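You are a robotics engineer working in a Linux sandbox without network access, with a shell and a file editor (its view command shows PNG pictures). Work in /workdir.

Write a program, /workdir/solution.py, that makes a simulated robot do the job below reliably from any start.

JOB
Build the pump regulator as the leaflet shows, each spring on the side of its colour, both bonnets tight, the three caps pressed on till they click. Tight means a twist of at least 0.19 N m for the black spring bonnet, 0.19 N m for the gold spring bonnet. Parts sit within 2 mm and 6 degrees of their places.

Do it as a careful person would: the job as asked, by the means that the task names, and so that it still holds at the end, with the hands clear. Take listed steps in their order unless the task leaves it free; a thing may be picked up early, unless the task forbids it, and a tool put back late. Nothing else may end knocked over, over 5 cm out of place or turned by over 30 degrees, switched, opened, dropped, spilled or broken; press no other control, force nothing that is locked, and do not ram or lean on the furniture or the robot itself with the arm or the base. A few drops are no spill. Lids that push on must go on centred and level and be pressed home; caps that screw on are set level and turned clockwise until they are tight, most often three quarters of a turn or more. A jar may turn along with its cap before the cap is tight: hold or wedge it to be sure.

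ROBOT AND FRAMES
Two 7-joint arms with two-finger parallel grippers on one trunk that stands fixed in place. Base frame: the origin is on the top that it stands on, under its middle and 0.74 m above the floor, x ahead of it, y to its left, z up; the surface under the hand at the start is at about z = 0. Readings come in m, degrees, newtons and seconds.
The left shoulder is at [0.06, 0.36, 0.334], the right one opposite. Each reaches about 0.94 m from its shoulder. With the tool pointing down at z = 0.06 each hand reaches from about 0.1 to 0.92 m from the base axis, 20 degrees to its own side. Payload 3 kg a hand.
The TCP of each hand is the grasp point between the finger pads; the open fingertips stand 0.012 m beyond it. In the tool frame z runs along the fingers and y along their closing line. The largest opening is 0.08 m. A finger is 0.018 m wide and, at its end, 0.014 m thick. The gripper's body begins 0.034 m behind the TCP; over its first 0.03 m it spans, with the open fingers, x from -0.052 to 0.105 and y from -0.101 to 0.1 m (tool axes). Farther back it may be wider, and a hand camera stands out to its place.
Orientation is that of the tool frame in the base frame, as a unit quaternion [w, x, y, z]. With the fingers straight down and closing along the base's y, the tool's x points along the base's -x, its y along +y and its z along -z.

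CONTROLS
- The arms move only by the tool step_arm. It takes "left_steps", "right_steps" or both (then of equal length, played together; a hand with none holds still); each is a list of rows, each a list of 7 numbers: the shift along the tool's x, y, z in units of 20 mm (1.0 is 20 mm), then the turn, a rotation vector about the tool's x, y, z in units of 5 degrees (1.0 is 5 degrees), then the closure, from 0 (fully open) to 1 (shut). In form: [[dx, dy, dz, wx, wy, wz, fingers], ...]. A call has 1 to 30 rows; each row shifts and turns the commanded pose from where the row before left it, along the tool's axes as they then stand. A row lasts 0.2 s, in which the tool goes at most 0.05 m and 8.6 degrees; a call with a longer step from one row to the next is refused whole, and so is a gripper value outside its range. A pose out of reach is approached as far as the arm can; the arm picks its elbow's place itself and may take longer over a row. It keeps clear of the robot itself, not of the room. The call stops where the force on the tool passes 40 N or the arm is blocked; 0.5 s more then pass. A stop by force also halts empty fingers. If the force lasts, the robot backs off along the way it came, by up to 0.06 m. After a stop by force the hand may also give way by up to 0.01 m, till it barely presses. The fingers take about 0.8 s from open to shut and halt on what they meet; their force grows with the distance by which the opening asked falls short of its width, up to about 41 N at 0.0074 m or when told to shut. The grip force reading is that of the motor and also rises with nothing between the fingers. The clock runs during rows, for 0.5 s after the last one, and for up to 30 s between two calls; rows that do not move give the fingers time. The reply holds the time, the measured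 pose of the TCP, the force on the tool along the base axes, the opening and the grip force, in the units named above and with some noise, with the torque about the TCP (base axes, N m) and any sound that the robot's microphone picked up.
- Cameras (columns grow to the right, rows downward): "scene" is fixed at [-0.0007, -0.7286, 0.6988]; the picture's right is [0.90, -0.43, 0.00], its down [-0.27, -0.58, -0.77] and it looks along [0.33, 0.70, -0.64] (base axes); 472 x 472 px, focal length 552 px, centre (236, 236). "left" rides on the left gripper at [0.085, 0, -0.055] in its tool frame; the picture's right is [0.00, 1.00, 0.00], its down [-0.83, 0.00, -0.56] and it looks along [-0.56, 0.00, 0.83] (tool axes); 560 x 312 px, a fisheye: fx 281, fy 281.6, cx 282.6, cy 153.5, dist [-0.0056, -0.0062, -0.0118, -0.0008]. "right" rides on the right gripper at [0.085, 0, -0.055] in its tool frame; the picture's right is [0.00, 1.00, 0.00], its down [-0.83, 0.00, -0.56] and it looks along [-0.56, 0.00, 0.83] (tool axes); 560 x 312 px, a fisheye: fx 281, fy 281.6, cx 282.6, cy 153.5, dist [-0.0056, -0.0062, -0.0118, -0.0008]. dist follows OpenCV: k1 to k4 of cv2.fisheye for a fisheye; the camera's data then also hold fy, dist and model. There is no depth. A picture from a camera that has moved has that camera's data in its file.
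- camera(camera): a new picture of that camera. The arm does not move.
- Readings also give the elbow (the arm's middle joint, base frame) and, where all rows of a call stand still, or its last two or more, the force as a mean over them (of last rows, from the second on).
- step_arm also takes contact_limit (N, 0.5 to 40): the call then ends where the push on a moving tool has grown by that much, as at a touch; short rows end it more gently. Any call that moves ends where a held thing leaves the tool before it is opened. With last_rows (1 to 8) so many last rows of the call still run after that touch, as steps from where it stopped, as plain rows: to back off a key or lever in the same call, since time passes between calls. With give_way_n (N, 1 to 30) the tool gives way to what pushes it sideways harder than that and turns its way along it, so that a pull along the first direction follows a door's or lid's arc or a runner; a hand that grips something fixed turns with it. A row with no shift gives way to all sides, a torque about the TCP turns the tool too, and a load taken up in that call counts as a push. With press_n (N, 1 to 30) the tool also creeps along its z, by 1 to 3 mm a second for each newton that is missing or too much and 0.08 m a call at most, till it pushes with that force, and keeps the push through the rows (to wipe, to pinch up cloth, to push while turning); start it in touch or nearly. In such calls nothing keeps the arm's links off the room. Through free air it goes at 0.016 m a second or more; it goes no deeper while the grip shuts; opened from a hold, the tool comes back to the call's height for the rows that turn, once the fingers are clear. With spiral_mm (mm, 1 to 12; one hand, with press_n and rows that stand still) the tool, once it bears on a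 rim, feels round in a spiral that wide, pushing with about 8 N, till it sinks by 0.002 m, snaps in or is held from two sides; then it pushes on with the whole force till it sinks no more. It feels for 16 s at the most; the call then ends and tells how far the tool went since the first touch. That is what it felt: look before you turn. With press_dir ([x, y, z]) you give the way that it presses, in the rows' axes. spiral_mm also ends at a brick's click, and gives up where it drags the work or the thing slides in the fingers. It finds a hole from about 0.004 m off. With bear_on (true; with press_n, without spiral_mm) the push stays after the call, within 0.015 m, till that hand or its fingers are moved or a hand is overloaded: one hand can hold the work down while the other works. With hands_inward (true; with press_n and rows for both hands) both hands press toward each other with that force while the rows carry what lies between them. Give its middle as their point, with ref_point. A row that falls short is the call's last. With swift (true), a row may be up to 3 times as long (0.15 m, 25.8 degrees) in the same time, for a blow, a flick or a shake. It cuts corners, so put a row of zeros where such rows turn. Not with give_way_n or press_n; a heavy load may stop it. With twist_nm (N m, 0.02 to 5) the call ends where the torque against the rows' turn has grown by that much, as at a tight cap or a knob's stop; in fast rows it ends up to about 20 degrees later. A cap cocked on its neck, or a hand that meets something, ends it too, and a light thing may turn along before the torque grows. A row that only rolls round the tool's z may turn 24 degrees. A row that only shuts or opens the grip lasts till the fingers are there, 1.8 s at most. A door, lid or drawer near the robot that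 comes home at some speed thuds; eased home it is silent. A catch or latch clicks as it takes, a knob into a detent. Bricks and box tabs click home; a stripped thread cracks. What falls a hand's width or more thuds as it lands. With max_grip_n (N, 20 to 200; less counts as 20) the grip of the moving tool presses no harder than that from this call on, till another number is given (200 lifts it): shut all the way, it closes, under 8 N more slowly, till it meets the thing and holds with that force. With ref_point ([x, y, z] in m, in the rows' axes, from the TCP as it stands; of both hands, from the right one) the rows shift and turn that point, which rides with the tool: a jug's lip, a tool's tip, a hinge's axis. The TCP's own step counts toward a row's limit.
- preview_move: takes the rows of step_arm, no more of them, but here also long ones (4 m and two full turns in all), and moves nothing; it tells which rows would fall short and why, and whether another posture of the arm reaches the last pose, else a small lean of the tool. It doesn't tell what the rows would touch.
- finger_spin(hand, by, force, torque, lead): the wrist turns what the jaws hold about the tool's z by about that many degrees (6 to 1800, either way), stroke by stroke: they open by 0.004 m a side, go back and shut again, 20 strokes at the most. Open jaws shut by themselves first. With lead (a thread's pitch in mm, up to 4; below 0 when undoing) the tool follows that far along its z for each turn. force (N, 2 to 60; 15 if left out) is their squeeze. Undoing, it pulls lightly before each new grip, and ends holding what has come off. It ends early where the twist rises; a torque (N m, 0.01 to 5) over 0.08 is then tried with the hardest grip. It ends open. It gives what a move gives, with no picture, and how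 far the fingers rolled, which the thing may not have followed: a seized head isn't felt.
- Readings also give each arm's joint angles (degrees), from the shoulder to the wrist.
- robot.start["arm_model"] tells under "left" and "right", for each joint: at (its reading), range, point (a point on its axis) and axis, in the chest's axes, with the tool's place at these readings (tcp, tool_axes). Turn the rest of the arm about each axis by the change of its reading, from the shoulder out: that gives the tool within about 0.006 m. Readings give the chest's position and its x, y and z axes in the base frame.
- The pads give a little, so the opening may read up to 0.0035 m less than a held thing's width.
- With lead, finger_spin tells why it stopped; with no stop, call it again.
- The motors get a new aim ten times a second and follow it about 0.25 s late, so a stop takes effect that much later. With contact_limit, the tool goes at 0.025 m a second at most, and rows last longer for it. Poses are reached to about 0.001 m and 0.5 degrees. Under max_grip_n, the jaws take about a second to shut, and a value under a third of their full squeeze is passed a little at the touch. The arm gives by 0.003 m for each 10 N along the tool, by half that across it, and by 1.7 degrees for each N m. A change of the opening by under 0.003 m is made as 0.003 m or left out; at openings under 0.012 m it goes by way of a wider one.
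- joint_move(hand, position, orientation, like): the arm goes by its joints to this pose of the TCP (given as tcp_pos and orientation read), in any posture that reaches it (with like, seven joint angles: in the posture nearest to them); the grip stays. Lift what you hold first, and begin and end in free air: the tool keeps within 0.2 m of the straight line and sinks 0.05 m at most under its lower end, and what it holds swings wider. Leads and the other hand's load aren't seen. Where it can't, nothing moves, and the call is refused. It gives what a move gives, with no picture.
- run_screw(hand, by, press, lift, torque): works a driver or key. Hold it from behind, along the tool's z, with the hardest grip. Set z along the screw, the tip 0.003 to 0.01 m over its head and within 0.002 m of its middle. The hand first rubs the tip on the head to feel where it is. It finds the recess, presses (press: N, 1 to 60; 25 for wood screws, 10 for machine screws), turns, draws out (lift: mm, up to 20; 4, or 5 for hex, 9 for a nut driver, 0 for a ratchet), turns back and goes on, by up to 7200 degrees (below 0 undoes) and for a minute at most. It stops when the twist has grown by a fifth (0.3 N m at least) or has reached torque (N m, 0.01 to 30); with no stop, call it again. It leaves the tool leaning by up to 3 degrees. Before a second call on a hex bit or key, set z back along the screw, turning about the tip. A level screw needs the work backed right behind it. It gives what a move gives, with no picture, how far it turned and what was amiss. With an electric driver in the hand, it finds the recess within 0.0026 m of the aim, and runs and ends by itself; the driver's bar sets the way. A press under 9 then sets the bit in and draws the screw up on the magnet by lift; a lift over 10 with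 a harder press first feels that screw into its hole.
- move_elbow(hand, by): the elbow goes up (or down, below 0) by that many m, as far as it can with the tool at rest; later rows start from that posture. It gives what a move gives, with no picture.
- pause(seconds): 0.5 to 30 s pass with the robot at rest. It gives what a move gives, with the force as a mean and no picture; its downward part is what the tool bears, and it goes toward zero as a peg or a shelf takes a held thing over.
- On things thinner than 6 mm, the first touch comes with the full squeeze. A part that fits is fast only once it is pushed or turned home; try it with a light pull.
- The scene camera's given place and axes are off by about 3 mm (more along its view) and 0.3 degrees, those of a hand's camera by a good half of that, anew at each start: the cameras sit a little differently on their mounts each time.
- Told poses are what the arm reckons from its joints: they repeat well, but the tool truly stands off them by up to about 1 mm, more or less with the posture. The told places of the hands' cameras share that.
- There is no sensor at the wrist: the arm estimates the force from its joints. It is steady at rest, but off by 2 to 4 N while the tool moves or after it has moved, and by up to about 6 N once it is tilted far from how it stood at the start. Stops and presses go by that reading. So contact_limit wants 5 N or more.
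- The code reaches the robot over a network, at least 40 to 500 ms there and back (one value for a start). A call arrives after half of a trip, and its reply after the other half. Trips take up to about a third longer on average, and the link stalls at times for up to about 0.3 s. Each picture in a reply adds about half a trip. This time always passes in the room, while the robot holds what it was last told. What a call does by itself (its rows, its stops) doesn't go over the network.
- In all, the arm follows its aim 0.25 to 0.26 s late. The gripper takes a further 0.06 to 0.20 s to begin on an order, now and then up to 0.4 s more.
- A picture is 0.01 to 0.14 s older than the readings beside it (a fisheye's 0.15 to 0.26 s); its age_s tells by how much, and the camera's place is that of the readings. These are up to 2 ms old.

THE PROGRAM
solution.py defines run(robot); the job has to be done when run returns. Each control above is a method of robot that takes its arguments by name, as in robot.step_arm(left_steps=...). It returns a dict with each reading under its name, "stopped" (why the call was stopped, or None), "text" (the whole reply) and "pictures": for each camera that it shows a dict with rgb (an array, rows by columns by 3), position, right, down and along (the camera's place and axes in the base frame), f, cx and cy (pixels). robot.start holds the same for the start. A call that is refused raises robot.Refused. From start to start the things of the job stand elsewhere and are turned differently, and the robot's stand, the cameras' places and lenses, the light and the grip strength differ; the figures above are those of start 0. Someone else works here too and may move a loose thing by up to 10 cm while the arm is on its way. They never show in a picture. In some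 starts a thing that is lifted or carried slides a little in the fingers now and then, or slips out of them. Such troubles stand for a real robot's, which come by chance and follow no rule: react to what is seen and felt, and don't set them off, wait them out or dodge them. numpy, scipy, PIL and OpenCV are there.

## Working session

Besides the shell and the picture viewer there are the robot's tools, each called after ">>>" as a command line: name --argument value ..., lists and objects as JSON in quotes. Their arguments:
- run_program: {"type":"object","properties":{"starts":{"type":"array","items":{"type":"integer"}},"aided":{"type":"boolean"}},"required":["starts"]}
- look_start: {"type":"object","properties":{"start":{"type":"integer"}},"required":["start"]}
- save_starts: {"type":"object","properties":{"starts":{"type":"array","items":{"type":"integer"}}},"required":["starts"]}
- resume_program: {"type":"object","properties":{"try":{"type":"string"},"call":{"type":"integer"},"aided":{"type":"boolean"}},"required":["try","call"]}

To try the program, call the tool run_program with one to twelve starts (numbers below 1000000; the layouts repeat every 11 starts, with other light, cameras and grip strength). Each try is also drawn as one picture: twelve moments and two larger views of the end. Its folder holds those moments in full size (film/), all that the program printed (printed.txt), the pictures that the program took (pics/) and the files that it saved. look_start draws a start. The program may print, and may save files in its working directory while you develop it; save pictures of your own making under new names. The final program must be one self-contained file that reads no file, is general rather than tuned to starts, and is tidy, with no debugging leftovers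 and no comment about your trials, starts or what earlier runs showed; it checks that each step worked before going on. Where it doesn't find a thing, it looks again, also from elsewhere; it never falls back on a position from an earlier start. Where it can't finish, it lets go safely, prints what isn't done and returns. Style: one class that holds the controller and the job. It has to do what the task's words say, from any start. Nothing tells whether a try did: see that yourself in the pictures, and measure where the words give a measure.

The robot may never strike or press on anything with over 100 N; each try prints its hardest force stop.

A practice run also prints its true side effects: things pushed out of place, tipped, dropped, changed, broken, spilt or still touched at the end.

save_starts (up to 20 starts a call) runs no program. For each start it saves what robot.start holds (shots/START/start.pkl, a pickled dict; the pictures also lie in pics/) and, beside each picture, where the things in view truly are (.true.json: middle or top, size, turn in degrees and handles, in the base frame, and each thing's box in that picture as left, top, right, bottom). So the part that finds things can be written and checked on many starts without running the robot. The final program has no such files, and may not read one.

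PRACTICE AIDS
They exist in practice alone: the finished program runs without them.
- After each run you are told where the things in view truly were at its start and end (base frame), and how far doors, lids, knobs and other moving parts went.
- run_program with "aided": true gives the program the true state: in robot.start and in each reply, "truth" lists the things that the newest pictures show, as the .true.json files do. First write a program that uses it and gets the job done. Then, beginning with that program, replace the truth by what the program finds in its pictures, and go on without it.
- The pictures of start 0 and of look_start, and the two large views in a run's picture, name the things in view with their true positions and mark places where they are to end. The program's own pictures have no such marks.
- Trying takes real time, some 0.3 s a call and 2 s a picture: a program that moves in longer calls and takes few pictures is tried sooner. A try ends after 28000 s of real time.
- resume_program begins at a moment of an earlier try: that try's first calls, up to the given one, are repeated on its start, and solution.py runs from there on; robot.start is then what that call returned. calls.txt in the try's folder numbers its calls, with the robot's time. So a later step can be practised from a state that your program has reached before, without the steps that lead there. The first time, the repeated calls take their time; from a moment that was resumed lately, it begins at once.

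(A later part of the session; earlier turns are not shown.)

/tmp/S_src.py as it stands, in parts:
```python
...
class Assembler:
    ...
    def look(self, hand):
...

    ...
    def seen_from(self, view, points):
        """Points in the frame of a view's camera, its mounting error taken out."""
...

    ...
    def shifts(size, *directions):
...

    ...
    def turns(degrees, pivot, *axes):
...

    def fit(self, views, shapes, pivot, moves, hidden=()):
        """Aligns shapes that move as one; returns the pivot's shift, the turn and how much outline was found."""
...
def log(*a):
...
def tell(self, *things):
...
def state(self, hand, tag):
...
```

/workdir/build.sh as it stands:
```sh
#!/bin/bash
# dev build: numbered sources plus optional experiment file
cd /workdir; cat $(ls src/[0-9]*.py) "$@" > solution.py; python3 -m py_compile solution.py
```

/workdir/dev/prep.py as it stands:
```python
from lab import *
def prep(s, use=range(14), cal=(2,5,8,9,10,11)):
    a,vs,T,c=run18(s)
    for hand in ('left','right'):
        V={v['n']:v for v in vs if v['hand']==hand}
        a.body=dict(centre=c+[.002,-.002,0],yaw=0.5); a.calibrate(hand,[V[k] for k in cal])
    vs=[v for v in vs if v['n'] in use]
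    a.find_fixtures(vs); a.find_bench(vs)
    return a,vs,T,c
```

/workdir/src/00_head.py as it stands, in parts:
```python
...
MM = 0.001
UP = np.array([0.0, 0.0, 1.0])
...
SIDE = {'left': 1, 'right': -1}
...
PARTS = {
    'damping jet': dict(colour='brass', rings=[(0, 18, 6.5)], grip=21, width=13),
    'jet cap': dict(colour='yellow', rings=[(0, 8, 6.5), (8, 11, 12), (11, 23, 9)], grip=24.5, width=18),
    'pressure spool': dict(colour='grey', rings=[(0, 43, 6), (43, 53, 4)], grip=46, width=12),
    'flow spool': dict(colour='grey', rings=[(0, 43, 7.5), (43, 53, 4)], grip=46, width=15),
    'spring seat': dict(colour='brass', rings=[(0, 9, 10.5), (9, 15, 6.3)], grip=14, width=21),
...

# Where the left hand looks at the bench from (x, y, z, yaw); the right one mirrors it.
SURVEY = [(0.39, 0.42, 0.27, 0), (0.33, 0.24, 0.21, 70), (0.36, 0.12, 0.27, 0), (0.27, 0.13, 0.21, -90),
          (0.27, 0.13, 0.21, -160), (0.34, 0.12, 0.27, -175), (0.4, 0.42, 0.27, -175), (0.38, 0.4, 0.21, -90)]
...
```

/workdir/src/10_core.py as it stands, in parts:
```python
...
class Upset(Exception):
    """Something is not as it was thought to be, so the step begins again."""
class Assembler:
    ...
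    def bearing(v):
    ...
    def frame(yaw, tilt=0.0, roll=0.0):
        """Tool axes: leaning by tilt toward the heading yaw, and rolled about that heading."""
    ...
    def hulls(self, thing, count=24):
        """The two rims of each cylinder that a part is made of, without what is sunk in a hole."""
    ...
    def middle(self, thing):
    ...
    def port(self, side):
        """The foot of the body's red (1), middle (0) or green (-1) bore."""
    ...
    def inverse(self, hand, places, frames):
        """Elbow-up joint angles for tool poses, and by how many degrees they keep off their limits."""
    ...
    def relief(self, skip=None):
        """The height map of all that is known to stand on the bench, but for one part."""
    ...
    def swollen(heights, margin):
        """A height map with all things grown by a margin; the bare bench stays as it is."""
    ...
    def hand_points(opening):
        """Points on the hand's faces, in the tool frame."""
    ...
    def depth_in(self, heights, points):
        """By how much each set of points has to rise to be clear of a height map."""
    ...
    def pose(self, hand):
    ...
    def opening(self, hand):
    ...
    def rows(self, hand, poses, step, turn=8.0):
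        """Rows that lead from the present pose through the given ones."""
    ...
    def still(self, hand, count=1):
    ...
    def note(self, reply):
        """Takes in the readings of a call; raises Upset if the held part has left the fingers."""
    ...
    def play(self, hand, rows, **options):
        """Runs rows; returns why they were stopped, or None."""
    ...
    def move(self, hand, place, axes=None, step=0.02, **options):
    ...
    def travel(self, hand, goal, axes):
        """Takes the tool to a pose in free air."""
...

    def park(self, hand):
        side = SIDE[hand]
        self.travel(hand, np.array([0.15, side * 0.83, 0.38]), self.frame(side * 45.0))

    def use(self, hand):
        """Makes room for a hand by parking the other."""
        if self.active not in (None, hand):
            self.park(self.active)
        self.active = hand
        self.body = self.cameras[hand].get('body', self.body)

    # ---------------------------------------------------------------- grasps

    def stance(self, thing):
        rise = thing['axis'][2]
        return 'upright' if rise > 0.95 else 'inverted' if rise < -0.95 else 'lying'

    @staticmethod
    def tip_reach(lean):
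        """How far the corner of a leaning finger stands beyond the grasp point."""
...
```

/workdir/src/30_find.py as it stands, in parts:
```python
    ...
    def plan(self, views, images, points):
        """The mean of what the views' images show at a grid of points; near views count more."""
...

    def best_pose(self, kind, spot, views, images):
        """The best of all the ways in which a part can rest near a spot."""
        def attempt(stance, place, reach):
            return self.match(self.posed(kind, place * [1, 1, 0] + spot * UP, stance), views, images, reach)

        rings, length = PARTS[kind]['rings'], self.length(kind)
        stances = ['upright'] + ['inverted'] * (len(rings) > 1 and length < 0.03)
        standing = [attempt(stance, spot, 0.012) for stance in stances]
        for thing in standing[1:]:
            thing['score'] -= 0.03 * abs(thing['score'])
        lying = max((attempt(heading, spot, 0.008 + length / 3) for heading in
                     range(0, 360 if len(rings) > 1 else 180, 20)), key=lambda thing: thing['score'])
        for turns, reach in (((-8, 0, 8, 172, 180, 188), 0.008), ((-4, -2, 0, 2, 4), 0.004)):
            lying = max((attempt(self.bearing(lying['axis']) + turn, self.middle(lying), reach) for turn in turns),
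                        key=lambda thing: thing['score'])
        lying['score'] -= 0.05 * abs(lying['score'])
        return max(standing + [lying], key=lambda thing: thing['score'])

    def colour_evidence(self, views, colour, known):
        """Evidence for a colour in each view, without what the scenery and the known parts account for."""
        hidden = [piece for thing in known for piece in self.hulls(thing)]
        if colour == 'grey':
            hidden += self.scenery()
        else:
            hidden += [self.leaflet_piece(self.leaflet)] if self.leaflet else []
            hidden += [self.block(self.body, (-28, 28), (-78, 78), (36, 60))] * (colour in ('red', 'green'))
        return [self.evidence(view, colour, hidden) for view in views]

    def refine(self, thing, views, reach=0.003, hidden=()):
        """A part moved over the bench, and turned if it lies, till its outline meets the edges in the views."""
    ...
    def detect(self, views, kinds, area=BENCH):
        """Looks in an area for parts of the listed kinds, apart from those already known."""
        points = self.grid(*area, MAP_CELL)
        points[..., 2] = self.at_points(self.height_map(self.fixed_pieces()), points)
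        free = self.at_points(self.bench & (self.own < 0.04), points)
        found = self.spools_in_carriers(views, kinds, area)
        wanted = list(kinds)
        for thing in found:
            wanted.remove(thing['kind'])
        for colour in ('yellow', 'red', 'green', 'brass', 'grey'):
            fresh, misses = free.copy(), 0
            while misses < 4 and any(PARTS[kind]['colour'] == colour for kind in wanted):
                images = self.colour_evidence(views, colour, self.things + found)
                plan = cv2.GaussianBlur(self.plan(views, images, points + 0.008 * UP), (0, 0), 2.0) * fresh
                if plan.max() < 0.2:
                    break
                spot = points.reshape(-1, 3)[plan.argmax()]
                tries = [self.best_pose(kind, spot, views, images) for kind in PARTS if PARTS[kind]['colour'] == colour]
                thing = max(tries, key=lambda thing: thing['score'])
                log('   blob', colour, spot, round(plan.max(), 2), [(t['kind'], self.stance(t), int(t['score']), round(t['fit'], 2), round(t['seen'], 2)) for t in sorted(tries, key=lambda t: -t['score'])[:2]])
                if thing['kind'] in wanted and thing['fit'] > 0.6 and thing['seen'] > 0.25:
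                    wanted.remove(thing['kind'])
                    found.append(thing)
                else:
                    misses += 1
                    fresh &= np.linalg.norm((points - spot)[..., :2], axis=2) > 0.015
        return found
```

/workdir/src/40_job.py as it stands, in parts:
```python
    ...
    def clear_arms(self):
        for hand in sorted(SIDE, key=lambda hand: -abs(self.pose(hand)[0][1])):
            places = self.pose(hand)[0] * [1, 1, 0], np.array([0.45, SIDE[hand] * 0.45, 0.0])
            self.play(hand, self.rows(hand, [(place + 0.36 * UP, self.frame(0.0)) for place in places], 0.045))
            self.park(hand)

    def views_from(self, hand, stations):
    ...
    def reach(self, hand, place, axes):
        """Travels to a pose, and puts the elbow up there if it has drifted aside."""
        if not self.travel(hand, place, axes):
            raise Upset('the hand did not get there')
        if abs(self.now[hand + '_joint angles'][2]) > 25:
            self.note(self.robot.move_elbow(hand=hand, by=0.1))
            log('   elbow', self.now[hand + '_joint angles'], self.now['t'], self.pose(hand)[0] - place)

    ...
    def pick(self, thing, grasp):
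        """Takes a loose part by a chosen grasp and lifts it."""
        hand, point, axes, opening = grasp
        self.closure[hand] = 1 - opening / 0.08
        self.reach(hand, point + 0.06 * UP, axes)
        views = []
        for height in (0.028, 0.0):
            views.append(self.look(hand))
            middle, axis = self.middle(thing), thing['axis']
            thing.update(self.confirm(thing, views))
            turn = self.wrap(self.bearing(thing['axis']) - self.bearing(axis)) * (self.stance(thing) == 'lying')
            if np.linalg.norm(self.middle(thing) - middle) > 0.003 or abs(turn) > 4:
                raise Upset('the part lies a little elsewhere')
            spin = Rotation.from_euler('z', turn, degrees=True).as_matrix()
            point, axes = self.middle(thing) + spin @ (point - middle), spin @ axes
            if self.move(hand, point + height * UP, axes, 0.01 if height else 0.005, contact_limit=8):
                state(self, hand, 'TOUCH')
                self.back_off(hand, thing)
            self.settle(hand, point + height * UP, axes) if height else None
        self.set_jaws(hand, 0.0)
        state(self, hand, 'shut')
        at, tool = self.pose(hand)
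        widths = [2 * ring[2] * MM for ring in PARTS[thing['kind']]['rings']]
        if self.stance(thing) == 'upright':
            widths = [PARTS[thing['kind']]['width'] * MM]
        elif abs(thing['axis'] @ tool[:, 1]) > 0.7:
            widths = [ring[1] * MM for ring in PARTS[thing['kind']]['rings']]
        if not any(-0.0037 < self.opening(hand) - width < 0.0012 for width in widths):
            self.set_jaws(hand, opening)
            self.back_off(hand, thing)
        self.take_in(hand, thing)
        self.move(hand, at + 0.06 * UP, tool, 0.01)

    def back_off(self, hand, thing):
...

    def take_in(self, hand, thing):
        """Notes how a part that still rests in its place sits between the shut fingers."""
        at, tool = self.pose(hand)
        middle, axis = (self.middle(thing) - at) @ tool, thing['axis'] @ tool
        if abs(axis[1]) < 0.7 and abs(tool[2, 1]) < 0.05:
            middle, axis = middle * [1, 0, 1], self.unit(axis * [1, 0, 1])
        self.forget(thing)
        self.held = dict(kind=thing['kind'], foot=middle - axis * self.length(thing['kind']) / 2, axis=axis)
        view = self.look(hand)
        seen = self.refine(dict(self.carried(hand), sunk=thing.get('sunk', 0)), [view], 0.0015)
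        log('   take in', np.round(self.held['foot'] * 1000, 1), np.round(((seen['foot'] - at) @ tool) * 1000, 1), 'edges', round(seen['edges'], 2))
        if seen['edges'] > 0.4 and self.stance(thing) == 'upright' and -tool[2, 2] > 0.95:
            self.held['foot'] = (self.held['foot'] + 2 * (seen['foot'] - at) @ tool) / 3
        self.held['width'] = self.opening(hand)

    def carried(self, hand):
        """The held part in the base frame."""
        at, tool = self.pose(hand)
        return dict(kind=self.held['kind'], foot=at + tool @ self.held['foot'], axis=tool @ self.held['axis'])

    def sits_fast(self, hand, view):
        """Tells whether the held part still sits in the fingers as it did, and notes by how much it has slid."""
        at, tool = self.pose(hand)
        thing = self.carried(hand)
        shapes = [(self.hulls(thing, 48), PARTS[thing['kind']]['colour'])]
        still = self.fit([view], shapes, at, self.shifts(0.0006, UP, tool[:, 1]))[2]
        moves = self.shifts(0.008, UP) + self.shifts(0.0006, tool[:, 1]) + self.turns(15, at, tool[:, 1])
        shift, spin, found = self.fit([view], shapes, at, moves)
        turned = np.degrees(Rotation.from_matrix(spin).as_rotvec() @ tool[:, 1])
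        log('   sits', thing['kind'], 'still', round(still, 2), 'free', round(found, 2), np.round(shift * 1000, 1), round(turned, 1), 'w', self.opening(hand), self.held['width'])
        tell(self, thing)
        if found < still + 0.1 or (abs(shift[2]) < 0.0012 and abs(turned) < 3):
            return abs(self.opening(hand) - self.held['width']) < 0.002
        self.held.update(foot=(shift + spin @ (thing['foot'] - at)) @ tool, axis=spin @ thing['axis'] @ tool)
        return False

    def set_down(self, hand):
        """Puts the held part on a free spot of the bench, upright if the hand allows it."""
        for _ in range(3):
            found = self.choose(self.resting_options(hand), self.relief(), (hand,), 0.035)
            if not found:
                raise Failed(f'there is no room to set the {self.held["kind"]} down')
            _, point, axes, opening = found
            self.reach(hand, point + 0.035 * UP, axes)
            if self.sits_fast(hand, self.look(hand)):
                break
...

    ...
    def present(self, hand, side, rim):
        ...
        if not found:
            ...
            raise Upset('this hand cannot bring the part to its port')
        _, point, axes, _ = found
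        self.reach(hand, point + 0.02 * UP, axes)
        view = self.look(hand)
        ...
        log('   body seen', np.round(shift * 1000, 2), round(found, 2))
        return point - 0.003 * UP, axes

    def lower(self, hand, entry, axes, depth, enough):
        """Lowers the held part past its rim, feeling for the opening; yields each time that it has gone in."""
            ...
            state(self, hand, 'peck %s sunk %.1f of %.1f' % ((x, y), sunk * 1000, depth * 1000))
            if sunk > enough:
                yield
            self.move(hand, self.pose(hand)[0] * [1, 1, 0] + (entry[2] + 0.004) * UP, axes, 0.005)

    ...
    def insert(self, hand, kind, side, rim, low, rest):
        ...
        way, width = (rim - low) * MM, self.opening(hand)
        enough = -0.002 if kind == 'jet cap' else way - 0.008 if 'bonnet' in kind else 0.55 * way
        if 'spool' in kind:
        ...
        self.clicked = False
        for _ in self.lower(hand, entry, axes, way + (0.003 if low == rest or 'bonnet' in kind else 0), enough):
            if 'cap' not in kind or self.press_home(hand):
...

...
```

```bash
cd /workdir && python3 - <<'E'
p='/workdir/src/10_core.py'; s=open(p).read()
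old=s[s.index("    def park(self"):s.index("    # ---------------------------------------------------------------- grasps")]
new='''    def swing(self, hand, x, y, z, yaw):
        """Goes by the joints to a pose high over the hand's own side, and arrives with the elbow up."""
        place, axes = np.array([x, SIDE[hand] * y, z]), self.frame(SIDE[hand] * yaw)
        joints = np.degrees(self.inverse(hand, place[None], axes[None])[0][0])
        self.note(self.robot.joint_move(hand=hand, position=place.tolist(), like=joints.tolist(),
                                        orientation=np.roll(Rotation.from_matrix(axes).as_quat(), 1).tolist()))
        log('swing', hand, self.now[hand + '_joint angles'], self.now['stopped'], self.now['t'])

    def retire(self, hand, station=READY):
        """Takes a hand up and out of the work, and on to a station."""
        for _ in range(2):
            if self.travel(hand, np.array(READY[:3]) * [1, SIDE[hand], 1], self.frame(0.0)):
                break
        self.swing(hand, *station)

    def use(self, hand):
        """Parks the other hand and brings this one out; straightens its arm if the elbow has drifted aside."""
        if self.active != hand:
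            if self.active:
                self.retire(self.active, PARKED)
            self.active = hand
            self.body = self.cameras[hand].get('body', self.body)
            self.swing(hand, *READY)
        elif abs(self.now[hand + '_joint angles'][2]) > 40 and not self.held:
            self.retire(hand)

'''
s=s.replace(old,new)
open(p,'w').write(s)
p='/workdir/src/00_head.py'; s=open(p).read()
s=s.replace("""# Where the left hand looks at the bench from (x, y, z, yaw); the right one mirrors it.
""","""# Stations of the left hand (x, y, z, yaw); the right one mirrors them. It looks at the bench from those of SURVEY.
READY, PARKED = (0.44, 0.44, 0.36, 0), (0.15, 0.83, 0.38, 45)
""")
open(p,'w').write(s)
p='/workdir/src/40_job.py'; s=open(p).read()
s=s.replace("""            places = self.pose(hand)[0] * [1, 1, 0], np.array([0.45, SIDE[hand] * 0.45, 0.0])
            self.play(hand, self.rows(hand, [(place + 0.36 * UP, self.frame(0.0)) for place in places], 0.045))
            self.park(hand)
""","""            places = self.pose(hand)[0] * [1, 1, 0], np.array(READY[:3]) * [1, SIDE[hand], 0]
            self.play(hand, self.rows(hand, [(place + READY[2] * UP, self.frame(0.0)) for place in places], 0.045))
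            self.swing(hand, *PARKED)
""")
s=s.replace("            self.park(self.active)","            self.retire(self.active, PARKED)")
s=s.replace("""        if not self.travel(hand, place, axes):
            raise Upset('the hand did not get there')
""","""        if not self.travel(hand, place, axes):
            self.retire(hand)
            raise Upset('the hand did not get there')
""")
s=s.replace("""        self.reach(hand, point + 0.06 * UP, axes)
        views = []
        for height in (0.028, 0.0):
            views.append(self.look(hand))
""","""        self.reach(hand, point + 0.06 * UP, axes)
        ahead = point + 0.06 * UP - 0.04 * axes[:, 0] * [1, 1, 0]
        steep = -axes[2, 2] > 0.97 and self.depth_in(
            self.swollen(np.maximum(self.relief(), self.own), 0.006), ahead + self.hand_points(opening) @ axes.T) < 0
        views = []
        for height in (0.028, 0.0):
            if steep and not views:
                self.move(hand, ahead, axes)
                views.append(self.look(hand))
                self.move(hand, point + 0.06 * UP, axes)
            else:
                views.append(self.look(hand))
""")
s=s.replace("""        self.take_in(hand, thing)
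        self.move(hand, at + 0.06 * UP, tool, 0.01)
""","""        self.take_in(hand, thing, views)
        self.move(hand, at + 0.06 * UP, tool, 0.01)
        self.lifted(hand)

    def lifted(self, hand):
        self.sits_fast(hand, self.look(hand))
""")
s=s.replace("def take_in(self, hand, thing):","def take_in(self, hand, thing, views):")
old=s[s.index("        view = self.look(hand)\n        seen = self.refine(dict(self.carried"):s.index("        self.held['width'] = self.opening(hand)\n\n    def carried")]
new='''        self.held['width'] = self.opening(hand)
        views = views + [self.look(hand)]
        if self.stance(thing) == 'upright' and -tool[2, 2] > 0.95:
            shift, _, found = self.fit(views, [(self.hulls(thing, 48), PARTS[thing['kind']]['colour'])], at,
                                       self.shifts(0.002, *np.eye(3)))
            log('   take in', np.round(self.held['foot'] * 1000, 1), np.round(shift @ tool * 1000, 1), 'edges', round(found, 2))
            if found > 0.4:
                self.held['foot'] = self.held['foot'] + shift @ tool * [1, 0, 0.6]
'''
s=s.replace(old+"        self.held['width'] = self.opening(hand)\n",new)
old=s[s.index("        still = self.fit([view], shapes, at, self.shifts(0.0006"):s.index("    def set_down")]
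new='''        drop, _, plain = self.fit([view], shapes, at, self.shifts(0.008, UP) + self.shifts(0.0006, tool[:, 1]))
        moves = self.shifts(0.008, UP) + self.shifts(0.0006, tool[:, 1]) + self.turns(20, at, tool[:, 1])
        shift, spin, found = self.fit([view], shapes, at, moves)
        turned = np.degrees(Rotation.from_matrix(spin).as_rotvec() @ tool[:, 1])
        log('   sits', thing['kind'], 'plain', round(plain, 2), np.round(drop * 1000, 1), 'free', round(found, 2), np.round(shift * 1000, 1), round(turned, 1), 'w', self.opening(hand), self.held['width'])
        tell(self, thing)
        if found > plain + 0.15 and abs(turned) > 7:
            self.held.update(foot=(shift + spin @ (thing['foot'] - at)) @ tool, axis=spin @ thing['axis'] @ tool)
            return False
        if abs(drop[2]) > 0.0012 and plain > 0.4:
            self.held['foot'] = self.held['foot'] + drop[2] * tool[2]
        return abs(self.opening(hand) - self.held['width']) < 0.002

'''
s=s.replace(old,new)
s=s.replace("""        _, point, axes, _ = found
        self.reach(hand, point + 0.02 * UP, axes)""","""        _, point, axes, _ = found
        self.reach(hand, point + 0.025 * UP, axes)""")
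s=s.replace("        return point - 0.003 * UP, axes\n","        return self.port(side) + rim * MM * UP - axes @ self.held['foot'], axes\n")
s=s.replace("def lower(self, hand, entry, axes, depth, enough):","def lower(self, hand, entry, axes, depth, enough, firm):")
s=s.replace("""            if sunk > enough:
                yield
""","""            if firm and sunk < enough:
                self.play(hand, self.still(hand, 2), press_n=9, spiral_mm=3, press_dir=(-axes[2]).tolist())
                sunk = entry[2] - self.pose(hand)[0][2]
                state(self, hand, 'spiral sunk %.1f' % (sunk * 1000))
                log('   ', [l for l in self.now['text'].split('\\n') if not l.startswith(('left', 'right', 'chest', 't:', 'truth'))][:4])
            if sunk > enough:
                yield
""")
s=s.replace("""or 'bonnet' in kind else 0), enough):""","""or 'bonnet' in kind else 0), enough,
                            rim < 90):""")
s=s.replace("enough = -0.002 if kind == 'jet cap' else","enough = 0.0025 if kind == 'jet cap' else")
open(p,'w').write(s)

p='/workdir/src/30_find.py'; s=open(p).read()
old=s[s.index("        rings, length = PARTS[kind]['rings'], self.length(kind)\n        stances"):s.index("    def colour_evidence")]
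new='''        def best(things):
            return max(things, key=lambda thing: thing['score'])

        rings, length = PARTS[kind]['rings'], self.length(kind)
        stances = ['upright'] + ['inverted'] * (len(rings) > 1 and length < 0.03)
        poses = [attempt(stance, spot, 0.012) for stance in stances]
        rough = best(attempt(heading, spot, 0.008 + length / 3) for heading in range(0, 360 if len(rings) > 1 else 180, 20))
        for flip in (0, 180)[:len(rings)]:
            lying = best(attempt(self.bearing(rough['axis']) + flip + turn, self.middle(rough), 0.008) for turn in (-8, 0, 8))
            poses.append(best(attempt(self.bearing(lying['axis']) + turn, self.middle(lying), 0.004) for turn in (-4, 0, 4)))
        return poses

'''
s=s.replace(old,new).replace('''    def best_pose(self, kind, spot, views, images):
        """The best of all the ways in which a part can rest near a spot."""''','''    def poses_near(self, kind, spot, views, images):
        """The best place near a spot for each of the ways in which a part can rest."""''')
old=s[s.index("                tries = [self.best_pose("):s.index("                if thing['kind'] in wanted and")]
new='''                tries = [thing for kind in PARTS if PARTS[kind]['colour'] == colour
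                         for thing in self.poses_near(kind, spot, views, images)]
                most = max(thing['score'] for thing in tries)
                near = sorted(views, key=lambda view: np.linalg.norm(self.seen_from(view, spot)))[:12]
                tries = [self.refine(thing, near) for thing in tries if thing['score'] >= most - 0.25 * abs(most)]
                thing = max(tries, key=lambda thing: thing['score'] / abs(most) + 1.5 * thing['edges'] + 0.1 * (thing['kind'] in wanted))
                log('   blob', colour, spot, round(plan.max(), 2), [(t['kind'], self.stance(t), int(t['score']), round(t['fit'], 2), round(t['seen'], 2), round(t['edges'], 2)) for t in sorted(tries, key=lambda t: -t['score'])[:4]])
'''
s=s.replace(old,new)
open(p,'w').write(s)
E
(python3 dev/t_detect.py "range(12)" 25 26 27 28 29 30 > /tmp/o1.txt &  python3 dev/t_detect.py "range(12)" 31 32 33 34 35 > /tmp/o2.txt; wait); grep -h err /tmp/o1.txt /tmp/o2.txt; grep blob /tmp/o1.txt | head -14 | cut -c1-250
```

```text
25 err 1.0 minfit 0.75 minseen 0.57 miss [] bad [] 25.0 [array([0.33, 0.57]), array([0.35, 0.35])]
26 err 1.3 minfit 0.81 minseen 0.39 miss [] bad [] 26.5 [array([0.3 , 0.64]), array([0.3 , 0.33])]
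27 err 1.0 minfit 0.7 minseen 0.58 miss [] bad [] 22.2 [array([0.28, 0.67]), array([0.3, 0.3])]
28 err 0.7 minfit 0.81 minseen 0.58 miss [] bad [] 25.3 [array([0.32, 0.6 ]), array([0.33, 0.34])]
29 err 1.0 minfit 0.75 minseen 0.56 miss [] bad [] 25.7 [array([0.31, 0.63]), array([0.3 , 0.34])]
30 err 0.9 minfit 0.79 minseen 0.44 miss [] bad [] 22.5 [array([0.29, 0.58]), array([0.29, 0.31])]
31 err 0.8 minfit 0.83 minseen 0.61 miss [] bad [] 28.8 [array([0.3 , 0.62]), array([0.33, 0.34])]
32 err 1.2 minfit 0.81 minseen 0.52 miss [] bad [] 26.2 [array([0.31, 0.54]), array([0.31, 0.32])]
33 err 0.9 minfit 0.71 minseen 0.41 miss [] bad [('black spring bonnet', 'lying', 1, 47, array([ 0.28 , -0.266,  0.017]))] 24.5 [array([0.34, 0.57]), array([0.33, 0.36])]
34 err 1.2 minfit 0.82 minseen 0.57 miss [] bad [] 23.6 [array([0.31, 0.5 ]), array([0.3 , 0.32])]
35 err 1.0 minfit 0.79 minseen 0.44 miss [] bad [] 25.5 [array([0.31, 0.6 ]), array([0.3 , 0.34])]
   blob yellow [0.116 0.008 0.   ] 0.94 [('jet cap', 'upright', 3722, (0.99), (0.77), 0.83), ('jet cap', 'lying', 3371, (0.94), (0.76), 0.63), ('jet cap', 'lying', 3356, (0.95), (0.75), 0.57), ('jet cap', 'inverted', 3344, (0.93), (0.75), 0.56)]
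   blob red [0.368 0.312 0.   ] 0.96 [('red tamper cap', 'upright', 11926, (0.99), (0.86), 0.87), ('red tamper cap', 'lying', 11154, (0.92), (0.85), 0.66)]
   blob red [ 0.41  -0.046  0.   ] 0.95 [('red regulator spring', 'upright', 18465, (0.99), (0.92), 0.83)]
   blob green [ 0.194 -0.09   0.   ] 0.95 [('green tamper cap', 'upright', 5712, (0.92), (0.86), 0.82), ('green tamper cap', 'lying', 5356, (0.93), (0.87), 0.68)]
   blob green [0.176 0.07  0.   ] 0.94 [('green regulator spring', 'upright', 11642, (0.97), (0.93), 0.86)]
   blob brass [0.094 0.176 0.   ] 0.95 [('gold spring bonnet', 'lying', 32216, (0.96), (0.64), 0.65), ('gold spring bonnet', 'lying', 30679, (0.89), (0.66), 0.57)]
   blob brass [0.228 0.122 0.   ] 0.92 [('spring seat', 'upright', 4150, (0.87), (0.57), 0.71), ('spring seat', 'lying', 3533, (0.77), (0.62), 0.46), ('spring seat', 'inverted', 3451, (0.69), (0.58), 0.45), ('spring seat', 'lying', 3427, (0.72), (0.6
   blob brass [ 0.202 -0.202  0.   ] 0.9 [('spring seat', 'upright', 2713, (0.84), (0.58), 0.73), ('spring seat', 'inverted', 2445, (0.8), (0.55), 0.67), ('spring seat', 'lying', 2356, (0.79), (0.55), 0.57), ('damping jet', 'lying', 2267, (0.97), (0.
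   blob brass [0.156 0.02  0.   ] 0.73 [('damping jet', 'upright', 1526, (0.84), (0.67), 0.76)]
   blob grey [ 0.404 -0.236  0.   ] 0.95 [('black spring bonnet', 'lying', 29129, (0.95), (0.72), 0.69), ('black spring bonnet', 'lying', 27385, (0.9), (0.72), 0.53)]
   blob grey [0.296 0.26  0.   ] 0.84 [('flow spool', 'upright', 13525, (0.97), (0.75), 0.56), ('pressure spool', 'upright', 11585, (0.99), (0.78), 0.5)]
   blob grey [ 0.324 -0.29   0.   ] 0.79 [('spring guide', 'upright', 3166, (0.82), (0.85), 0.6)]
   blob grey [0.482 0.278 0.   ] 0.78 [('spring guide', 'upright', 2982, (0.75), (0.75), 0.51), ('spring guide', 'lying', 2276, (0.59), (0.75), 0.34)]
   blob yellow [ 0.138 -0.07   0.   ] 0.93 [('jet cap', 'upright', 3212, (0.99), (0.65), 0.85), ('jet cap', 'lying', 2882, (0.93), (0.65), 0.59), ('jet cap', 'inverted', 2860, (0.91), (0.64), 0.63), ('jet cap', 'lying', 2818, (0.92), (0.64), 0.56)]
```

```bash
cd /workdir && ./build.sh
```

```text
(no output)
```

>>> run_program --starts '[38,39,40,41]' --aided true

```text
start 38: the program ran to its end; ended at 1632 s after 783 calls; force stops 1, the hardest at 40 N; side effects: none; picture: runs/020_start38/film.png
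truly, at the start (base frame, m): pressure spool middle [0.098, -0.094, 0.033], turned -92.0 degrees; spring seat middle [0.212, 0.038, 0.008], turned 122.0 degrees; red regulator spring middle [0.208, 0.094, 0.018], turned -122.0 degrees; spring guide middle [0.246, -0.24, 0.011], turned -9.0 degrees; flow spool middle [0.434, 0.412, 0.027], turned -11.0 degrees; spring seat middle [0.02, -0.116, 0.008], turned -58.0 degrees; green regulator spring middle [0.052, 0.199, 0.018], turned 143.0 degrees; spring guide middle [0.129, 0.032, 0.011], turned 46.0 degrees; damping jet middle [0.068, 0.116, 0.009], turned 5.0 degrees; black spring bonnet middle [0.446, -0.382, 0.017], turned 49.0 degrees; red tamper cap middle [0.377, 0.358, 0.009], turned -30.0 degrees; gold spring bonnet middle [0.363, 0.21, 0.019], turned -112.0 degrees; green tamper cap middle [0.319, -0.093, 0.009], turned -54.0 degrees; jet cap middle [0.389, 0.004, 0.012], turned -16.0 degrees; regulator leaflet middle [0.568, 0.018, 0.133], turned -89.0 degrees
truly, at the end (base frame, m): spring seat middle [0.32, 0.078, 0.086], turned -108.0 degrees; red regulator spring middle [0.321, 0.077, 0.105], turned -123.0 degrees; spring guide middle [0.321, 0.078, 0.122], turned -11.0 degrees; spring seat middle [0.32, -0.018, 0.086], turned -48.0 degrees; green regulator spring middle [0.321, -0.018, 0.105], turned 54.0 degrees; spring guide middle [0.321, -0.018, 0.122], turned -145.0 degrees; black spring bonnet middle [0.32, 0.078, 0.109], turned 140.0 degrees; red tamper cap middle [0.32, 0.078, 0.148], turned -68.0 degrees; gold spring bonnet middle [0.32, -0.018, 0.109], turned -20.0 degrees; green tamper cap middle [0.32, -0.018, 0.148], turned 136.0 degrees; jet cap middle [0.32, 0.03, 0.071],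 turned -7.0 degrees; valve coil middle [0.364, -0.86, 0.022], turned -90.0 degrees; valve coil middle [0.364, -0.935, 0.022], turned -90.0 degrees

start 39: the program ran to its end; ended at 1999 s after 1214 calls; force stops 0; side effects: none; picture: runs/020_start39/film.png
truly, at the start (base frame, m): pressure spool middle [0.245, -0.032, 0.033], turned -94.0 degrees; spring seat middle [0.245, 0.04, 0.008], turned 128.0 degrees; red regulator spring middle [0.473, -0.225, 0.018], turned -39.0 degrees; spring guide middle [0.296, -0.159, 0.011], turned -157.0 degrees; flow spool middle [0.222, 0.106, 0.027], turned -44.0 degrees; spring seat middle [0.186, -0.046, 0.008], turned -168.0 degrees; green regulator spring middle [0.426, 0.322, 0.018], turned 107.0 degrees; spring guide middle [0.291, 0.502, 0.011], turned -124.0 degrees; damping jet middle [0.241, 0.15, 0.009], turned 180.0 degrees; black spring bonnet middle [0.338, -0.091, 0.017], turned 161.0 degrees; red tamper cap middle [0.407, 0.48, 0.009], turned -161.0 degrees; gold spring bonnet middle [0.4, 0.098, 0.019], turned 67.0 degrees; jet cap middle [0.206, -0.247, 0.012], turned 58.0 degrees; regulator leaflet middle [0.571, 0.184, 0.133], turned -91.0 degrees
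truly, at the end (base frame, m): red tamper cap middle [0.32, 0.178, 0.148], turned 81.0 degrees; gold spring bonnet middle [0.32, 0.082, 0.109], turned -52.0 degrees; green tamper cap middle [0.32, 0.082, 0.148], turned 33.0 degrees; valve coil middle [0.364, -0.835, 0.022], turned -90.0 degrees; valve coil middle [0.364, -0.76, 0.022], turned -90.0 degrees; valve coil middle [0.364, -0.91, 0.022], turned -90.0 degrees

start 40: the program ran to its end; ended at 245 s after 170 calls; force stops 0; side effects: none; picture: runs/020_start40/film.png
truly, at the start (base frame, m): pressure spool middle [0.209, -0.016, 0.033], turned -86.0 degrees; spring seat middle [0.419, 0.396, 0.008], turned -8.0 degrees; red regulator spring middle [0.428, 0.022, 0.018], turned 9.0 degrees; spring guide middle [0.312, -0.173, 0.011], turned 123.0 degrees; flow spool middle [0.383, 0.267, 0.027], turned 20.0 degrees; spring seat middle [0.242, 0.085, 0.008], turned -138.0 degrees; green regulator spring middle [0.261, 0.174, 0.018], turned 70.0 degrees; spring guide middle [0.183, 0.05, 0.011], turned -18.0 degrees; damping jet middle [0.315, 0.008, 0.009], turned 29.0 degrees; black spring bonnet middle [0.133, -0.067, 0.017], turned 66.0 degrees; red tamper cap middle [0.401, 0.345, 0.009], turned 13.0 degrees; gold spring bonnet middle [0.087, 0.155, 0.019], turned 158.0 degrees; green tamper cap middle [0.411, 0.154, 0.009], turned 113.0 degrees; regulator leaflet middle [0.574, 0.056, 0.133], turned -88.0 degrees; right spool carrier middle [0.23, 0.37, 0.009], turned -90.0 degrees
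truly, at the end (base frame, m): pressure spool middle [0.209, -0.016, 0.033], turned -86.0 degrees; spring seat middle [0.419, 0.396, 0.008], turned -8.0 degrees; red regulator spring middle [0.428, 0.022, 0.018], turned 9.0 degrees; spring guide middle [0.312, -0.173, 0.011], turned 123.0 degrees; flow spool middle [0.383, 0.267, 0.027], turned 20.0 degrees; spring seat middle [0.242, 0.085, 0.008], turned -138.0 degrees; green regulator spring middle [0.261, 0.174, 0.018], turned 70.0 degrees; spring guide middle [0.183, 0.05, 0.011], turned -18.0 degrees; damping jet middle [0.32, 0.13, 0.048], turned -105.0 degrees; black spring bonnet middle [0.133, -0.067, 0.017], turned 66.0 degrees; red tamper cap middle [0.401, 0.345, 0.009], turned 13.0 degrees; gold spring bonnet middle [0.087, 0.155, 0.019], turned 158.0 degrees; green tamper cap middle [0.411, 0.154, 0.009], turned 113.0 degrees; valve coil middle [0.363, -0.835, 0.022], turned -90.0 degrees; valve coil middle [0.363, -0.76, 0.022], turned -90.0 degrees; valve coil middle [0.363, -0.91, 0.022], turned -90.0 degrees
Not done (the jet cap is out of reach): jet cap, pressure spool, flow spool, spring seat, spring seat, red regulator spring, green regulator spring, spring guide, spring guide, black spring bonnet, gold spring bonnet, red tamper cap, green tamper cap

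start 41: the program ran to its end; ended at 1454 s after 709 calls; force stops 0; side effects: none; picture: runs/020_start41/film.png
truly, at the start (base frame, m): pressure spool middle [0.225, -0.211, 0.033], turned -83.0 degrees; spring seat middle [0.376, 0.257, 0.008], turned 117.0 degrees; red regulator spring middle [0.345, -0.161, 0.018], turned 70.0 degrees; spring guide middle [0.357, -0.355, 0.011], turned 172.0 degrees; flow spool middle [0.316, 0.276, 0.027], turned -5.0 degrees; spring seat middle [0.399, 0.053, 0.008], turned 66.0 degrees; green regulator spring middle [0.335, 0.159, 0.018], turned 35.0 degrees; spring guide middle [0.168, 0.147, 0.011], turned 124.0 degrees; damping jet middle [0.209, 0.107, 0.009], turned -105.0 degrees; black spring bonnet middle [0.399, 0.134, 0.017], turned -104.0 degrees; red tamper cap middle [0.229, 0.147, 0.009], turned -116.0 degrees; gold spring bonnet middle [0.237, 0.007, 0.019], turned -105.0 degrees; green tamper cap middle [0.376, -0.245, 0.009], turned -94.0 degrees; jet cap middle [0.171, -0.02, 0.012], turned 14.0 degrees; regulator leaflet middle [0.567, 0.135, 0.133], turned -94.0 degrees; left spool carrier middle [0.231, -0.261, 0.009], turned -83.0 degrees
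truly, at the end (base frame, m): black spring bonnet middle [0.32, 0.078, 0.109], turned 65.0 degrees; red tamper cap middle [0.32, 0.078, 0.148], turned -116.0 degrees; gold spring bonnet middle [0.32, -0.018, 0.109], turned -36.0 degrees; green tamper cap middle [0.32, -0.018, 0.148], turned -94.0 degrees; jet cap middle [0.32, 0.03, 0.071], turned 101.0 degrees; valve coil middle [0.364, -0.86, 0.022], turned -90.0 degrees; valve coil middle [0.364, -0.935, 0.022], turned -90.0 degrees
```

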